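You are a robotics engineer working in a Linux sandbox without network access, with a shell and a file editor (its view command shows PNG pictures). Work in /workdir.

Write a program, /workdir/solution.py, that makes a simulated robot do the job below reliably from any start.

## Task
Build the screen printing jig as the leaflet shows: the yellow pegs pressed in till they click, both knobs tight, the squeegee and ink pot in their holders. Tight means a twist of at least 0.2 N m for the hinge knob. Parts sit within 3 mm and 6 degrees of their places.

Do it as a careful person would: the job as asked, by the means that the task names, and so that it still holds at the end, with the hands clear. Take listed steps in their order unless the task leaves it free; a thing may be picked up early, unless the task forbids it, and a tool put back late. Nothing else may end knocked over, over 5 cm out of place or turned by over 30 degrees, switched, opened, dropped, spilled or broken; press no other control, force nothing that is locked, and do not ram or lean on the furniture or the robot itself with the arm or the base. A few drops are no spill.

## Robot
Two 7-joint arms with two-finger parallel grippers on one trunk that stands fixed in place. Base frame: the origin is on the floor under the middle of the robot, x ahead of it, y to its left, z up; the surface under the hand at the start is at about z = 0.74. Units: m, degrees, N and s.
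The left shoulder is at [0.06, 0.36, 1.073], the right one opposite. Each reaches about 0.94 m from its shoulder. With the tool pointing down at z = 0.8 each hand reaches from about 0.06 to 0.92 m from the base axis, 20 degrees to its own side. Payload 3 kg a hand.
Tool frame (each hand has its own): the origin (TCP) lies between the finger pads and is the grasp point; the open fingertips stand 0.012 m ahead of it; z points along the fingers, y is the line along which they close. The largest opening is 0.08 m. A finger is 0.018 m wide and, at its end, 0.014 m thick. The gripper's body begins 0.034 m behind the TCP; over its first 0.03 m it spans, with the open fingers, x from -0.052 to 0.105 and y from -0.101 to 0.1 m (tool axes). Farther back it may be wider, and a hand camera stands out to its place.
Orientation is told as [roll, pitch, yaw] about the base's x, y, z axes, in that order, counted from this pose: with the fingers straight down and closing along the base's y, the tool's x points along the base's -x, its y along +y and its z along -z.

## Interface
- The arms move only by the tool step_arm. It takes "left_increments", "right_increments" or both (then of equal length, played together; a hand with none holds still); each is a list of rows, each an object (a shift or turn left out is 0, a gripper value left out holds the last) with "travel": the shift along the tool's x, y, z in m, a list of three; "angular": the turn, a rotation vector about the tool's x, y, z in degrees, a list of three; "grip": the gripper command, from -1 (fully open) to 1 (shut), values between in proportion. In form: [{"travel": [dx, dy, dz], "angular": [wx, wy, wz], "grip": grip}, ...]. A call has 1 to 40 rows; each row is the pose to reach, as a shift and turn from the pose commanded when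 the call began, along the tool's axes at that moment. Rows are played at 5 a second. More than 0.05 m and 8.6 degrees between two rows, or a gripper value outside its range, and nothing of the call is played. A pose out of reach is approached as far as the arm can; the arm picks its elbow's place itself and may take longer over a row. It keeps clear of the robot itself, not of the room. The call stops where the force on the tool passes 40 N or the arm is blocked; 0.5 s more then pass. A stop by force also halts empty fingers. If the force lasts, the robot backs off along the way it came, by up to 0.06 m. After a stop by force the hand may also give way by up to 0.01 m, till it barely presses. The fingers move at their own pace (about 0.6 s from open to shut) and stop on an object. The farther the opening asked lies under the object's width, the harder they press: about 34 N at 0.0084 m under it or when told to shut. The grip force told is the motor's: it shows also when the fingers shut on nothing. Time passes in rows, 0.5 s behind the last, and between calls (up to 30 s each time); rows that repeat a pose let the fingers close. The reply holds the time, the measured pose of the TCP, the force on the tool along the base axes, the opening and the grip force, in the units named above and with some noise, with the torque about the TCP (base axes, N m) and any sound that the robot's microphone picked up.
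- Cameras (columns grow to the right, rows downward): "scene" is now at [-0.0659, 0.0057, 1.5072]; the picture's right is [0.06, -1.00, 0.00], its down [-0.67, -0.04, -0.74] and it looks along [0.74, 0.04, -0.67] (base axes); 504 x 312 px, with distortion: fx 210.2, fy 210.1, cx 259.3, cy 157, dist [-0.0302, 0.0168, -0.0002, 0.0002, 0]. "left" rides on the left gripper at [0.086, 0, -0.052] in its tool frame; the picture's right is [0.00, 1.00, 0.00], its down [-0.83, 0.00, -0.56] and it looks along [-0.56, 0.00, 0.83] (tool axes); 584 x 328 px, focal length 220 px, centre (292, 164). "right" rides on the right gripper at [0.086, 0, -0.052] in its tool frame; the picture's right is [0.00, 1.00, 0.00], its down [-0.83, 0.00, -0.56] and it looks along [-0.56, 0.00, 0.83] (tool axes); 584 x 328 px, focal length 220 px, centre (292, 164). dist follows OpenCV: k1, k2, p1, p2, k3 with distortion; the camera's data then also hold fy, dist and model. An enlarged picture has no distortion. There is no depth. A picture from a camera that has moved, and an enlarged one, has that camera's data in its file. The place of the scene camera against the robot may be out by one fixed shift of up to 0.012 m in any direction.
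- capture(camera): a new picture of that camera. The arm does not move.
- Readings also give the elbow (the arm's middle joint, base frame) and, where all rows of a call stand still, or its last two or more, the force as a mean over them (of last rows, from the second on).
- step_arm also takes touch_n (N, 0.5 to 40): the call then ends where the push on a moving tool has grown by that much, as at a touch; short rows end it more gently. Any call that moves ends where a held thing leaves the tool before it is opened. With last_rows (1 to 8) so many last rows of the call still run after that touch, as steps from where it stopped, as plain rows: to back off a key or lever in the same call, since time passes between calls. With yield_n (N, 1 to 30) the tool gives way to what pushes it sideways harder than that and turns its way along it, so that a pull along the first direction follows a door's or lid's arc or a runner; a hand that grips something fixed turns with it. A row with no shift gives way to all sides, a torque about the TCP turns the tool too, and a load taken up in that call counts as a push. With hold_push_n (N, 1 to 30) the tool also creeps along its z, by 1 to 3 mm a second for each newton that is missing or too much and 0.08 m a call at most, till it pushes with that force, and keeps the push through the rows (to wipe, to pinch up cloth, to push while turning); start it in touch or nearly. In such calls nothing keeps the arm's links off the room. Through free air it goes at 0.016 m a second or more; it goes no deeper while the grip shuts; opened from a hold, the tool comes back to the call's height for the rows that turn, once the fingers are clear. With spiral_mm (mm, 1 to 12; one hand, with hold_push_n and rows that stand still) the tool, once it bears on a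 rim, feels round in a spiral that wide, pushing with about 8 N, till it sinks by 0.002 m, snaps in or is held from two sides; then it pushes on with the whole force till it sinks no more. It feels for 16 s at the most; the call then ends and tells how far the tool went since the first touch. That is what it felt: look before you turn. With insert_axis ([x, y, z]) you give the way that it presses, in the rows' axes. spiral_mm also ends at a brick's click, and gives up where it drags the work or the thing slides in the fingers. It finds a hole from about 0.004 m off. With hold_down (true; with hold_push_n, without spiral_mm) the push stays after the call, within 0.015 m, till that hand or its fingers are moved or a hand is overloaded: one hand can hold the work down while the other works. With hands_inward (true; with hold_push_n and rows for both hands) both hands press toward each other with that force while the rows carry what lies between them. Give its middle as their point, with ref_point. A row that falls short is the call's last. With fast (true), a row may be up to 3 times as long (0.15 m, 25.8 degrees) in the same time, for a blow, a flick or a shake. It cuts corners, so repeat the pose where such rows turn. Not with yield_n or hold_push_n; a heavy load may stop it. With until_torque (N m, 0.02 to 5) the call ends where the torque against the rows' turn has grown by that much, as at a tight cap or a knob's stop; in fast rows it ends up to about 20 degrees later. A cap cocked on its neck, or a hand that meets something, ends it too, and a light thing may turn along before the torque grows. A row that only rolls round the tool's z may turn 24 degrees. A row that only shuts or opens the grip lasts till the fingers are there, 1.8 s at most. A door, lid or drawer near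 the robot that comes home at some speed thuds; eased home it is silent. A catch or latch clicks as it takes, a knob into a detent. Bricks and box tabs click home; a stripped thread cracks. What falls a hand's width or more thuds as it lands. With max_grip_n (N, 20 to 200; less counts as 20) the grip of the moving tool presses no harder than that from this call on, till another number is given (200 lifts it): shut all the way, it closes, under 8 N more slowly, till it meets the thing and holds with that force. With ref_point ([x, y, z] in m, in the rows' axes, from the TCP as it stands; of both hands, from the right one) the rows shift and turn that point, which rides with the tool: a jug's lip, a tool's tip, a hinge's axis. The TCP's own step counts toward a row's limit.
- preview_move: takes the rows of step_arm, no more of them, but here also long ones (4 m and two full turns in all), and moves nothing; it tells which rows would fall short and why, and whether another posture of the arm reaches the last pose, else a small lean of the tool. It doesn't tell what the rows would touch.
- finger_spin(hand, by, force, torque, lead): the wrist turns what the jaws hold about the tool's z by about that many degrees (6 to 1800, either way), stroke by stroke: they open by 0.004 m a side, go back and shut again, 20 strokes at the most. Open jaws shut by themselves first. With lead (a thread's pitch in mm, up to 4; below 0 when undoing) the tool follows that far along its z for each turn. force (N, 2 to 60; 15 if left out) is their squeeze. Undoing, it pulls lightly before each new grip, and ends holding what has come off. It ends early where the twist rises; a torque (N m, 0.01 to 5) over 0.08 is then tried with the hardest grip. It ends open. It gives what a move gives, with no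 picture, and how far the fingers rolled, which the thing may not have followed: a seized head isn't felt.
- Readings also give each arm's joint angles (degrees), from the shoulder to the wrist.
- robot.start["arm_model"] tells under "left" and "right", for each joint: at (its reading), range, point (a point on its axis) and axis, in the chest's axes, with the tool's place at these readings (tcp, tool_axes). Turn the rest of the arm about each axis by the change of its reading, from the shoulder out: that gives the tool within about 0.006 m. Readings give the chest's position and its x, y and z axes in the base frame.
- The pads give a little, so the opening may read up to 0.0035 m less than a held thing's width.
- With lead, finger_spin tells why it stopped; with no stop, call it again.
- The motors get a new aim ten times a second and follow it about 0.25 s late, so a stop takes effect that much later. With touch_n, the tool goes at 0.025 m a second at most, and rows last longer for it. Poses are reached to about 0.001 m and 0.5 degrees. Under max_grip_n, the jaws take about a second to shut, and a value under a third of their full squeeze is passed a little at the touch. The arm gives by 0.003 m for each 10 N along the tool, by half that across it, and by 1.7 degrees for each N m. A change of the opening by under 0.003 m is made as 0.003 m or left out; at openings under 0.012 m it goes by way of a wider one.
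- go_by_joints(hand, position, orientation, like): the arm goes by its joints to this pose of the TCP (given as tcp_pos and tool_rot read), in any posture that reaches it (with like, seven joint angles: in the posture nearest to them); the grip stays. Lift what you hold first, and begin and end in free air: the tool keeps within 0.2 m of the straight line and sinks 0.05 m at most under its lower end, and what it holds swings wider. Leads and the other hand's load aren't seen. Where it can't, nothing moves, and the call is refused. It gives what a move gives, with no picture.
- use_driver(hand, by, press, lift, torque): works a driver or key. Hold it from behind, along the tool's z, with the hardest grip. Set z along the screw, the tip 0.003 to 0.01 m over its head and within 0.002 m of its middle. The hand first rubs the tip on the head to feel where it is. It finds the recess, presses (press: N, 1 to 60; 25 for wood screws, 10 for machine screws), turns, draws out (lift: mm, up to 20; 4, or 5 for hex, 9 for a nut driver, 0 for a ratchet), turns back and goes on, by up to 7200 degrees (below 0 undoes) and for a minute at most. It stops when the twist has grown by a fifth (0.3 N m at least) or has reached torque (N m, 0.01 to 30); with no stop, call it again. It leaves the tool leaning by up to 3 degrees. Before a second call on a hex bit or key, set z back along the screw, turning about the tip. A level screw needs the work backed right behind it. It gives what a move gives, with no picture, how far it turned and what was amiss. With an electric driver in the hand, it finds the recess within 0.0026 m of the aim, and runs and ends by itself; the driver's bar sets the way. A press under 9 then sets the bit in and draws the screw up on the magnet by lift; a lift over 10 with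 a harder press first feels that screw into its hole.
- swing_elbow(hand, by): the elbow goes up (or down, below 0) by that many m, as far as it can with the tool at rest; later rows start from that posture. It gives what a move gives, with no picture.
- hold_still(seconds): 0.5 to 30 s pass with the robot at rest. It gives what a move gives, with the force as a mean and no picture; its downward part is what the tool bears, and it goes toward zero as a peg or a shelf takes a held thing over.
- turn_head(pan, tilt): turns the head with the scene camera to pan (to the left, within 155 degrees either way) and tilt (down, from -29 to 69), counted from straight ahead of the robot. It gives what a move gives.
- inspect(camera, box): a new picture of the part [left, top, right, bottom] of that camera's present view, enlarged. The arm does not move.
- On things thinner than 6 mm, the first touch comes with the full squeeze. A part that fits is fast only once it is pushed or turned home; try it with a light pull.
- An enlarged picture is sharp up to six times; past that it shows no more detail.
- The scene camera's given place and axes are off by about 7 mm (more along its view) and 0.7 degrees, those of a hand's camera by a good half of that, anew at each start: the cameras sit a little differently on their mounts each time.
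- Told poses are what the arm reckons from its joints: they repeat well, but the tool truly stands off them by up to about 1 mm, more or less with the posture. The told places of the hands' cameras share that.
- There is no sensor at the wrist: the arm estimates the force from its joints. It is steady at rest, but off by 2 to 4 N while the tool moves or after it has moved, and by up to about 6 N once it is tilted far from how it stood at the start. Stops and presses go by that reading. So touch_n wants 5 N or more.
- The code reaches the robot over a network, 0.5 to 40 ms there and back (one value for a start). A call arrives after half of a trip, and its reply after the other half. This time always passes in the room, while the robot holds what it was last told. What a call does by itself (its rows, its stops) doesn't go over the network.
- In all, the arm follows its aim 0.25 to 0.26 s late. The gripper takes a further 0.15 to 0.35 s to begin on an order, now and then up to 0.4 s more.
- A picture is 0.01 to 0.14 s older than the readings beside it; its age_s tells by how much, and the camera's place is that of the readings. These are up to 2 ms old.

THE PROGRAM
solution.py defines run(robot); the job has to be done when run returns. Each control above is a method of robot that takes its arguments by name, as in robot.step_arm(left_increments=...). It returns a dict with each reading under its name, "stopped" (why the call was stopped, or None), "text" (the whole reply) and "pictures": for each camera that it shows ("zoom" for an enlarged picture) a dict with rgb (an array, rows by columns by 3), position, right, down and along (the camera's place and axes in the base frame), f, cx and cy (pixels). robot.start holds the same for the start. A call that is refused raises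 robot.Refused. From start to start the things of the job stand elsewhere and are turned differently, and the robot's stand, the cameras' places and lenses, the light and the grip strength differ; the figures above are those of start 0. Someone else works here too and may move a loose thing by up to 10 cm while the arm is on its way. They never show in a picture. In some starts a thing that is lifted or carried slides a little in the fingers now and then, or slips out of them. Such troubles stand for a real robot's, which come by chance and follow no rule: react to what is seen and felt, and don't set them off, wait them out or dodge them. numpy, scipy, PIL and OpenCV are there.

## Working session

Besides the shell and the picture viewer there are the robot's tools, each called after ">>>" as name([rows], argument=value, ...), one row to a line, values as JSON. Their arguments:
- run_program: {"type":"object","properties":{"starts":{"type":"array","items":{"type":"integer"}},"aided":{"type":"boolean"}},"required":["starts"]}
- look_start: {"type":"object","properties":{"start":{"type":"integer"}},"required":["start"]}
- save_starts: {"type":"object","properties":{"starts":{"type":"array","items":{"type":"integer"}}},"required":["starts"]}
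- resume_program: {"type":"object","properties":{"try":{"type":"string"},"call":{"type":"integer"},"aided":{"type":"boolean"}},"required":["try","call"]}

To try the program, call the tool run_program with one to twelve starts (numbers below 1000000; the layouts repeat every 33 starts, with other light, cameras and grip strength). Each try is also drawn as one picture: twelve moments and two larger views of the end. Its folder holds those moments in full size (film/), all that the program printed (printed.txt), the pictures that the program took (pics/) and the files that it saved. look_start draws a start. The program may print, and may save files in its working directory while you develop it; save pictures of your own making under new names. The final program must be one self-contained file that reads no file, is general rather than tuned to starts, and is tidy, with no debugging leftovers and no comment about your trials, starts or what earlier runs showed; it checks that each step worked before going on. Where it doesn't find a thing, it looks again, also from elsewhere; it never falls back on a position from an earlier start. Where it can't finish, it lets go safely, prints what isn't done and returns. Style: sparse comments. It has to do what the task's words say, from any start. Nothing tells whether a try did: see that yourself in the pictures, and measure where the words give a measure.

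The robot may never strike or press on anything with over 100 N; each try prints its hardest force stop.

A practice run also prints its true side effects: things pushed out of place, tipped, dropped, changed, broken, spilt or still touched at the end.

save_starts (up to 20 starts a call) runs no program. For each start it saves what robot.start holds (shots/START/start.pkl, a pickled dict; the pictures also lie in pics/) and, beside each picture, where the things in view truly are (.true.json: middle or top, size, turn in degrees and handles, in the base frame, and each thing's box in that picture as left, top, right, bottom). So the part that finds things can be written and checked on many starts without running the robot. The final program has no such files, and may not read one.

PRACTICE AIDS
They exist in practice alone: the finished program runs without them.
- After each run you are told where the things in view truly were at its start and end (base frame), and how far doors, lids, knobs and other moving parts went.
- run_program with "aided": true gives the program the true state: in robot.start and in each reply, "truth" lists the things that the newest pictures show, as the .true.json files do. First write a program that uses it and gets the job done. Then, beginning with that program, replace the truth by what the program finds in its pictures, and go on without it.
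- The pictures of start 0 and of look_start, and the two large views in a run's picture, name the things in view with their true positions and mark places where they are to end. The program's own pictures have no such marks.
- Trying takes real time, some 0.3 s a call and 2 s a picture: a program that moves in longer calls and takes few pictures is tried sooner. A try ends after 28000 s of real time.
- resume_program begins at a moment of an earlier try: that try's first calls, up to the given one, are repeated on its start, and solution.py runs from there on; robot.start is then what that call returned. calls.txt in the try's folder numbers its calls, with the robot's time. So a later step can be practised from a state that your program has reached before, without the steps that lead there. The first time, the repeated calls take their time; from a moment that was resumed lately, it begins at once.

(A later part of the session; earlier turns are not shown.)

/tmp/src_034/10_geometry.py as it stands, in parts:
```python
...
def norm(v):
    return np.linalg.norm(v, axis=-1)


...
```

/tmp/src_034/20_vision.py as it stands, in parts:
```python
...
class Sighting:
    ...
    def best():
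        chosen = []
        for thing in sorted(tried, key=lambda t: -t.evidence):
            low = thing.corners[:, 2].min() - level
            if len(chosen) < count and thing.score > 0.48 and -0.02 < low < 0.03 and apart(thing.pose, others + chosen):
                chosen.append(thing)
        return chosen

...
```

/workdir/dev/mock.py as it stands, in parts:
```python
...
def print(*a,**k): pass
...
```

```bash
cd /workdir && cat > dev/offsets.py <<'EOF'
"""Offsets of parts from their seats, from the 'truly, at the end' lines pasted in a file."""
import re,sys,numpy as np
S={'register peg':[(17,36.5),(-63,36.5),(-88.5,0)],'screen bumper':[(-108,0)],'tag platen':[(-22.5,0)],'hinge shim':[(75,85),(75,-85)],'hinge block':[(75,85),(75,-85)],'keeper plate':[(75,85),(75,-85)],'hinge knob':[(97,85),(97,-85)],'tag screen':[(-16.5,0)],'sealed ink pot':[(-80,-91)],'tag squeegee':[(105,0)]}
for line in open(sys.argv[1]):
    if ':' not in line: continue
    st,rest=line.split(':',1); it=[(n.strip(),np.array([float(x),float(y)])*1000,float(a)) for n,x,y,a in re.findall(r'([a-z ]+?) ([-\d.]+) ([-\d.]+) ([-\d.]+);',rest)]
    b=it[0]; best=None
    for yaw in b[2]+90+np.linspace(-.5,.5,11):
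        c,s=np.cos(np.radians(yaw)),np.sin(np.radians(yaw)); R=np.array([[c,-s],[s,c]])
        e=[(n,min(((p-b[1])@R-q for q in S[n]),key=np.linalg.norm)) for n,p,a in it[1:]]; t=sum(d@d for n,d in e)
        if best is None or t<best[0]: best=t,e
    print(st,'  '.join(f'{n.split()[-1]} {d[0]:+.1f},{d[1]:+.1f}={np.linalg.norm(d):.1f}' for n,d in sorted(best[1],key=lambda x:-np.linalg.norm(x[1]))[:3]))
EOF
cat > /tmp/ends.txt <<'EOF'
53: base .726 -.098 -89; screen bumper .618 -.1 0; hinge shim .799 -.01 0; hinge block .799 -.01 0; keeper plate .799 -.01 0; hinge shim .804 -.181 0; hinge block .803 -.181 0; keeper plate .803 -.181 0; tag screen .709 -.099 0; tag squeegee .83 -.094 0; sealed ink pot .648 -.19 0; register peg .742 -.061 0; register peg .638 -.1 0; hinge knob .821 -.01 0; hinge knob .825 -.18 0;
54: base .775 .042 -93; screen bumper .667 .048 0; tag platen .752 .043 0; hinge shim .855 .123 0; hinge block .854 .123 0; keeper plate .854 .123 0; hinge shim .846 -.047 0; hinge block .846 -.047 0; keeper plate .845 -.047 0; tag screen .758 .042 0; tag squeegee .879 .037 0; sealed ink pot .689 -.044 0; register peg .714 .082 0; register peg .686 .047 0; register peg .794 .077 0; hinge knob .876 .122 0;
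55: base .777 -.097 -88; screen bumper .669 -.1 0; tag platen .754 -.097 0; hinge shim .849 -.01 0; hinge block .85 -.01 0; keeper plate .849 -.01 0; hinge shim .854 -.18 0; hinge block .854 -.18 0; keeper plate .854 -.18 0; tag screen .76 -.098 0; tag squeegee .881 -.094 0; sealed ink pot .699 -.19 0; register peg .793 -.06 0; register peg .688 -.1 0; register peg .713 -.062 0; hinge knob .872 -.01 0;
56: base .777 -.045 -87; screen bumper .67 -.05 0; tag platen .755 -.046 0; hinge shim .849 .043 0; hinge block .848 .043 0; keeper plate .849 .044 0; hinge shim .856 -.127 0; hinge block .856 -.126 0; keeper plate .856 -.126 0; tag screen .76 -.046 0; tag squeegee .882 -.04 0; sealed ink pot .701 -.139 0; register peg .793 -.008 0; hinge knob .871 .044 0; hinge knob .878 -.126 0;
57: base .748 -.044 2; screen bumper .753 -.152 0; hinge shim .659 .027 0; hinge block .66 .028 0; keeper plate .66 .028 0; hinge shim .83 .035 0; hinge block .83 .035 0; keeper plate .829 .035 0; tag screen .748 -.06 0; tag squeegee .742 .061 0; sealed ink pot .841 -.12 0; register peg .711 -.028 0; hinge knob .829 .057 0; hinge knob .659 .049 0;
58: base .727 .046 -92; hinge shim .805 .127 0; hinge block .805 .127 0; keeper plate .805 .128 0; hinge shim .798 -.042 0; hinge block .798 -.042 0; keeper plate .798 -.043 0; tag screen .711 .046 0; tag squeegee .831 .042 0; sealed ink pot .643 -.042 0; register peg .638 .049 0; hinge knob .827 .127 0; hinge knob .821 -.043 0;
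59: base .77 -.057 -94; screen bumper .662 -.049 0; tag platen .747 -.055 0; hinge shim .851 .023 0; hinge block .851 .023 0; keeper plate .85 .023 0; hinge shim .839 -.147 0; hinge block .839 -.147 0; keeper plate .838 -.147 0; tag screen .754 -.055 0; tag squeegee .874 -.064 0; sealed ink pot .683 -.142 0; register peg .709 -.016 0; register peg .681 -.051 0; hinge knob .872 .021 0; hinge knob .861 -.149 0;
60: base .775 -.045 -88; screen bumper .667 -.05 0; hinge shim .847 .043 0; hinge block .847 .043 0; keeper plate .846 .043 0; hinge shim .853 -.128 0; hinge block .854 -.127 0; keeper plate .853 -.127 0; tag screen .759 -.046 0; tag squeegee .879 -.041 0; sealed ink pot .698 -.139 0; register peg .687 -.049 0; register peg .791 -.008 0; register peg .711 -.011 0; hinge knob .868 .044 0; hinge knob .876 -.126 0;
61: base .727 -.095 -88; screen bumper .619 -.098 0; hinge shim .8 -.008 0; hinge block .8 -.008 0; keeper plate .799 -.008 0; hinge shim .805 -.177 0; hinge block .805 -.178 0; keeper plate .804 -.178 0; tag screen .711 -.096 0; tag squeegee .831 -.093 0; sealed ink pot .649 -.189 0; hinge knob .821 -.007 0; hinge knob .827 -.177 0;
62: base .76 .008 178; screen bumper .764 .116 0; tag platen .76 .03 0; hinge shim .672 -.064 0; hinge block .672 -.063 0; keeper plate .673 -.064 0; hinge shim .842 -.07 0; hinge block .843 -.07 0; keeper plate .843 -.07 0; tag screen .759 .025 0; tag squeegee .755 -.096 0; sealed ink pot .672 .091 0; register peg .799 .07 0; register peg .764 .097 0; register peg .796 -.01 0; hinge knob .672 -.085 0;
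63: base .775 -.046 -88; screen bumper .667 -.051 0; hinge shim .847 .041 0; hinge block .847 .042 0; keeper plate .846 .042 0; hinge shim .854 -.129 0; hinge block .854 -.129 0; keeper plate .853 -.128 0; tag screen .759 -.05 0; tag squeegee .88 -.042 0; sealed ink pot .698 -.14 0; register peg .687 -.05 0; register peg .711 -.012 0; hinge knob .869 .042 0; hinge knob .876 -.128 0;
64: base .777 -.148 -89; screen bumper .668 -.15 0; hinge shim .851 -.063 0; hinge block .85 -.063 0; keeper plate .85 -.062 0; hinge shim .853 -.232 0; hinge block .853 -.232 0; keeper plate .853 -.232 0; tag screen .761 -.148 0; tag squeegee .881 -.146 0; sealed ink pot .698 -.24 0; register peg .793 -.112 0; register peg .713 -.113 0; hinge knob .872 -.062 0; hinge knob .875 -.232 0;
65: base .726 .046 -92; hinge shim .805 .128 0; hinge block .804 .128 0; keeper plate .804 .128 0; hinge shim .798 -.042 0; hinge block .797 -.041 0; keeper plate .797 -.041 0; tag screen .708 .047 0; tag squeegee .83 .042 0; sealed ink pot .642 -.041 0; hinge knob .826 .127 0; hinge knob .82 -.042 0;
66: base .726 .044 -93; screen bumper .619 .049 0; tag platen .703 .044 0; hinge shim .805 .124 0; hinge block .806 .125 0; keeper plate .806 .125 0; hinge shim .797 -.045 0; hinge block .797 -.045 0; keeper plate .796 -.045 0; tag screen .71 .043 0; tag squeegee .83 .039 0; sealed ink pot .641 -.042 0; register peg .745 .079 0; register peg .638 .048 0; register peg .665 .083 0; hinge knob .827 .123 0;
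EOF
python3 dev/offsets.py /tmp/ends.txt; sed -n 1,110p src/20_vision.py
```

```text
53 squeegee -0.9,+1.3=1.6  pot -0.4,+1.1=1.1  shim +0.3,+1.1=1.1
54 pot -1.2,+0.5=1.3  squeegee -0.9,+0.6=1.1  screen -0.5,-0.9=1.0
55 squeegee -1.0,+0.3=1.0  peg -0.5,-0.7=0.9  platen -0.5,+0.6=0.8
56 plate +0.8,+0.8=1.1  bumper +0.9,-0.3=0.9  knob +0.8,-0.2=0.8
57 squeegee +0.2,+1.4=1.4  pot +0.0,+1.4=1.4  screen +0.5,+0.7=0.9
58 plate -0.3,-0.9=1.0  squeegee -0.9,+0.4=1.0  shim -0.5,-0.8=0.9
59 screen +0.4,+0.9=1.0  plate -0.9,-0.0=0.9  pot -0.9,+0.1=0.9
60 shim -0.4,-1.1=1.1  squeegee -0.9,-0.2=0.9  pot -0.7,+0.2=0.7
61 squeegee -1.0,-1.1=1.5  pot -0.8,-0.6=1.0  shim +0.5,+0.7=0.9
62 screen -0.5,-1.6=1.7  squeegee -0.9,-1.2=1.5  knob -0.8,+0.5=1.0
63 screen +0.4,-3.4=3.4  shim +0.8,-1.0=1.2  block +0.8,-1.0=1.2
64 block -0.8,-1.0=1.3  squeegee -1.0,+0.5=1.1  bumper -1.0,-0.5=1.1
65 screen -1.5,+0.3=1.6  block -0.7,+0.8=1.1  plate -0.7,+0.8=1.1
66 screen +0.6,-1.8=1.9  platen -0.5,-1.2=1.3  bumper +0.9,-0.6=1.1


# ---------------------------------------------------------------- pictures

def camera_pose(picture):
    axes = np.c_[picture["right"], picture["down"], picture["along"]]
    return Pose(picture["position"], Rotation.from_matrix(axes).as_matrix())


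def stitch(tiles):
    """One picture, with its focal length and centre, from a grid of parts that were each exposed on their own."""
    first = tiles[0][0]
    f, centre = first["f"], np.array([first["cx"], first["cy"]])
    h, w = first["rgb"].shape[:2]
    whole = np.zeros((h * len(tiles), w * len(tiles), 3), np.float32)
    for j, row in enumerate(tiles):
        for i, tile in enumerate(row):
            k = tile["f"] / f
            shift = [tile["cx"], tile["cy"]] + k * ([i * w, j * h] - centre)
            part = cv2.warpAffine(np.float32(tile["rgb"]), np.c_[k * np.eye(2), shift], (w, h),
                                  flags=cv2.WARP_INVERSE_MAP | cv2.INTER_LINEAR, borderMode=cv2.BORDER_REPLICATE)
            rows, columns = slice(j * h, j * h + h), slice(i * w, i * w + w)
            seams = [(whole[rows, i * w - 1], part[:, 0])] * (i > 0) + [(whole[j * h - 1, columns], part[0])] * (j > 0)
            gain = np.median(np.vstack([(a + 1) / (b + 1) for a, b in seams]), axis=0) if seams else 1
            whole[rows, columns] = part * gain
    return whole, f, centre


def sample(image, pixels):
    """Values of an image at pixels (rows by columns by 2), 0 outside it."""
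    pixels = np.clip(pixels, -9, 9999).astype(np.float32)
    return cv2.remap(image, pixels[..., 0], pixels[..., 1], cv2.INTER_LINEAR)


class View:
    """A picture of a hand camera."""

    def __init__(self, tiles, arm):
        rgb, self.f, self.centre = stitch(tiles)
        self.rgb = np.uint8(np.clip(rgb * (125 / np.median(rgb[::4, ::4].mean(2))) ** 0.5, 0, 255))
        self.size = np.array(rgb.shape[1::-1])
        self.arm, self.told = arm, camera_pose(tiles[0][0])
        self.fingers = Thing(fingers(round(arm.width, 4)), arm.pose)
        self.lab = cv2.GaussianBlur(cv2.cvtColor(self.rgb / np.float32(255), cv2.COLOR_RGB2Lab), (0, 0), 0.8)
        self.cache = {}

    @property
    def pose(self):
        return self.told @ self.arm.lens_error

    def project(self, points):
        seen = (points - self.pose.p) @ self.pose.R
        return self.centre + self.f * seen[..., :2] / np.maximum(seen[..., 2:], 0.005)

    def ground(self, pixels, z):
        """The points at height z that the pixels show."""
        rays = np.c_[(pixels - self.centre) / self.f, np.ones(len(pixels))] @ self.pose.R.T
        return self.pose.p + rays * (z - self.pose.p[2]) / np.minimum(rays[:, 2:], -0.01)

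    def scale(self, point):
        """Pixels to the metre at a point."""
        return self.f / max((point - self.pose.p) @ self.pose.R[:, 2], 0.03)

    def shows(self, points, others=()):
        pixels = self.project(points)
        seen = ((pixels > 3) & (pixels < self.size - 4)).all(1)
        for other in (self.fingers, *others):
            back = other.pose.inv()
            seen[seen] = ~other.kind.shape.hides(back @ points[seen], back @ self.pose.p, 0.8 * MM * (other is self.fingers))
        return seen

    def directions(self, blur):
        """Edge direction (as a doubled angle) and strength, spread over about `blur` pixels, and the map's stride."""
        level = int(np.clip(round(np.log2(max(blur, 1))), 0, 5))
        if level not in self.cache:
            stride = 2 ** max(level - 1, 0)
            if level == 0:
                gx, gy = (cv2.Sobel(self.lab, -1, *order, scale=1 / 8) for order in ((1, 0), (0, 1)))
                xx, yy, xy = (gx * gx).sum(2), (gy * gy).sum(2), (gx * gy).sum(2)
                field = np.dstack([xx - yy, 2 * xy]) / (xx + yy + 3)[..., None]
            else:
                field = cv2.GaussianBlur(self.directions(1)[0], (0, 0), 0.8 * 2 ** level)[::stride, ::stride]
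                field = field * np.float32(max(1, 0.45 * 2 ** level))
                field /= np.maximum(norm(field), 1)[..., None]
            self.cache[level] = np.ascontiguousarray(field), stride
        return self.cache[level]

    def colour(self, colour):
        """How well each pixel fits a colour, 0 to 255."""
        if ("colour", colour) not in self.cache:
            if "hsv" not in self.cache:
                rgb = cv2.GaussianBlur(self.rgb, (0, 0), 1) * np.float32(self.arm.balance / 255)
                self.cache["hsv"] = np.float16(cv2.cvtColor(rgb, cv2.COLOR_RGB2HSV))
            hue, saturation, value = np.float32(self.cache["hsv"]).transpose(2, 0, 1)
            middle, spread, saturations, values = COLOURS[colour]
            fit = ramp(np.abs(wrap(hue - middle)), 1.5 * spread, spread)
            for level, (low, high) in ((saturation, saturations), (value, values)):
                fit *= ramp(level, low - 0.08, low) * ramp(level, high + 0.08, high)
            self.cache["colour", colour] = np.uint8(255 * fit)
        return self.cache["colour", colour]


COLOURS = {  # hue, its spread, range of saturation, range of value
    YELLOW: (50, 6, (0.6, 1), (0.35, 2)),
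    RED: (0, 8, (0.6, 1), (0.25, 2)),
    ORANGE: (23, 6, (0.58, 1), (0.4, 2)),
    BRASS: (40, 4, (0.62, 1), (0.18, 2)),
    STEEL: (0, 180, (0, 0.14), (0.3, 2)),
    BLACK: (0, 180, (0, 0.3), (0, 0.3)),
    DARK: (0, 180, (0, 1), (0, 0.33)),
```

View /workdir/runs/038_start63/film.png

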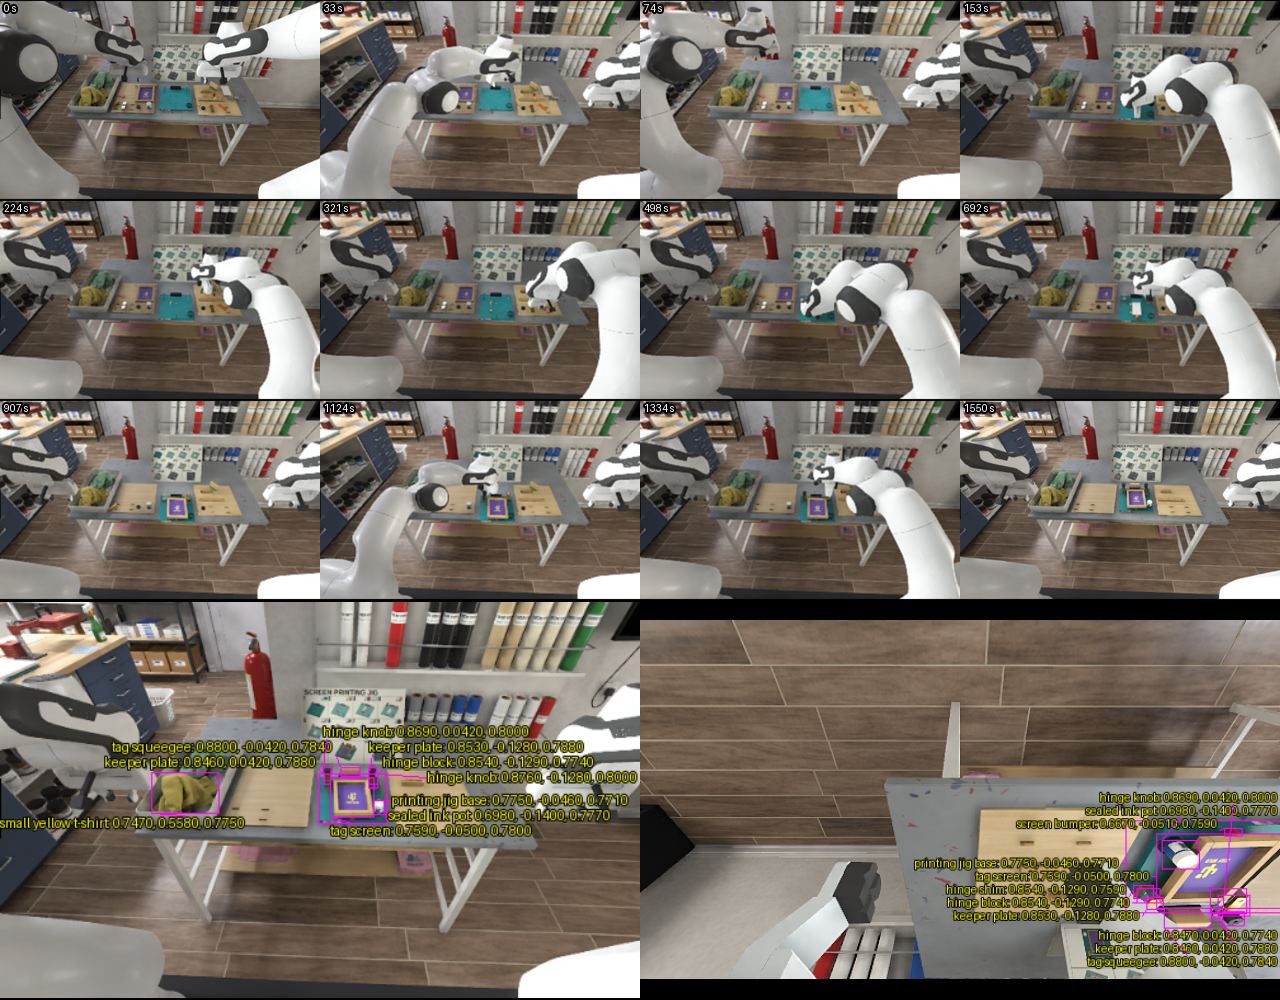

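```bash
cd /workdir; cmp solution.py /tmp/final_v3.py && echo same; wc -l solution.py src/*; ls runs | tail -30
```

```text
same
  2409 solution.py
   271 src/10_geometry.py
   194 src/15_parts.py
    38 src/17_hand.py
   408 src/20_vision.py
   245 src/30_arm.py
   256 src/40_plan.py
   307 src/50_bench.py
   690 src/60_job.py
  4818 total
029_start23
029_start25
029_start26
030_start27
030_start28
030_start29
030_start30
030_start31
030_start32
031_start12
031_start30
032_start30
033_start30
034_start53
034_start54
034_start55
034_start56
034_start57
034_start58
034_start59
035_start59
036_start59
037_start54
038_start60
038_start61
038_start62
038_start63
038_start64
038_start65
038_start66
```

```bash
cd /workdir; cat runs/038_start63/printed.txt; cat dev/offsets.py; grep -n "63" /tmp/ends.txt | head
```

```text
Setback: the keeper has gone from its place.
Setback: the keeper can't be grasped.
Setback: the keeper can't be grasped.
Setback: the keeper has gone from its place.
The jig is built.
"""Offsets of parts from their seats, from the 'truly, at the end' lines pasted in a file."""
import re,sys,numpy as np
S={'register peg':[(17,36.5),(-63,36.5),(-88.5,0)],'screen bumper':[(-108,0)],'tag platen':[(-22.5,0)],'hinge shim':[(75,85),(75,-85)],'hinge block':[(75,85),(75,-85)],'keeper plate':[(75,85),(75,-85)],'hinge knob':[(97,85),(97,-85)],'tag screen':[(-16.5,0)],'sealed ink pot':[(-80,-91)],'tag squeegee':[(105,0)]}
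for line in open(sys.argv[1]):
    if ':' not in line: continue
    st,rest=line.split(':',1); it=[(n.strip(),np.array([float(x),float(y)])*1000,float(a)) for n,x,y,a in re.findall(r'([a-z ]+?) ([-\d.]+) ([-\d.]+) ([-\d.]+);',rest)]
    b=it[0]; best=None
    for yaw in b[2]+90+np.linspace(-.5,.5,11):
        c,s=np.cos(np.radians(yaw)),np.sin(np.radians(yaw)); R=np.array([[c,-s],[s,c]])
        e=[(n,min(((p-b[1])@R-q for q in S[n]),key=np.linalg.norm)) for n,p,a in it[1:]]; t=sum(d@d for n,d in e)
        if best is None or t<best[0]: best=t,e
    print(st,'  '.join(f'{n.split()[-1]} {d[0]:+.1f},{d[1]:+.1f}={np.linalg.norm(d):.1f}' for n,d in sorted(best[1],key=lambda x:-np.linalg.norm(x[1]))[:3]))
1:53: base .726 -.098 -89; screen bumper .618 -.1 0; hinge shim .799 -.01 0; hinge block .799 -.01 0; keeper plate .799 -.01 0; hinge shim .804 -.181 0; hinge block .803 -.181 0; keeper plate .803 -.181 0; tag screen .709 -.099 0; tag squeegee .83 -.094 0; sealed ink pot .648 -.19 0; register peg .742 -.061 0; register peg .638 -.1 0; hinge knob .821 -.01 0; hinge knob .825 -.18 0;
6:58: base .727 .046 -92; hinge shim .805 .127 0; hinge block .805 .127 0; keeper plate .805 .128 0; hinge shim .798 -.042 0; hinge block .798 -.042 0; keeper plate .798 -.043 0; tag screen .711 .046 0; tag squeegee .831 .042 0; sealed ink pot .643 -.042 0; register peg .638 .049 0; hinge knob .827 .127 0; hinge knob .821 -.043 0;
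10:62: base .76 .008 178; screen bumper .764 .116 0; tag platen .76 .03 0; hinge shim .672 -.064 0; hinge block .672 -.063 0; keeper plate .673 -.064 0; hinge shim .842 -.07 0; hinge block .843 -.07 0; keeper plate .843 -.07 0; tag screen .759 .025 0; tag squeegee .755 -.096 0; sealed ink pot .672 .091 0; register peg .799 .07 0; register peg .764 .097 0; register peg .796 -.01 0; hinge knob .672 -.085 0;
11:63: base .775 -.046 -88; screen bumper .667 -.051 0; hinge shim .847 .041 0; hinge block .847 .042 0; keeper plate .846 .042 0; hinge shim .854 -.129 0; hinge block .854 -.129 0; keeper plate .853 -.128 0; tag screen .759 -.05 0; tag squeegee .88 -.042 0; sealed ink pot .698 -.14 0; register peg .687 -.05 0; register peg .711 -.012 0; hinge knob .869 .042 0; hinge knob .876 -.128 0;
12:64: base .777 -.148 -89; screen bumper .668 -.15 0; hinge shim .851 -.063 0; hinge block .85 -.063 0; keeper plate .85 -.062 0; hinge shim .853 -.232 0; hinge block .853 -.232 0; keeper plate .853 -.232 0; tag screen .761 -.148 0; tag squeegee .881 -.146 0; sealed ink pot .698 -.24 0; register peg .793 -.112 0; register peg .713 -.113 0; hinge knob .872 -.062 0; hinge knob .875 -.232 0;
14:66: base .726 .044 -93; screen bumper .619 .049 0; tag platen .703 .044 0; hinge shim .805 .124 0; hinge block .806 .125 0; keeper plate .806 .125 0; hinge shim .797 -.045 0; hinge block .797 -.045 0; keeper plate .796 -.045 0; tag screen .71 .043 0; tag squeegee .83 .039 0; sealed ink pot .641 -.042 0; register peg .745 .079 0; register peg .638 .048 0; register peg .665 .083 0; hinge knob .827 .123 0;
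```

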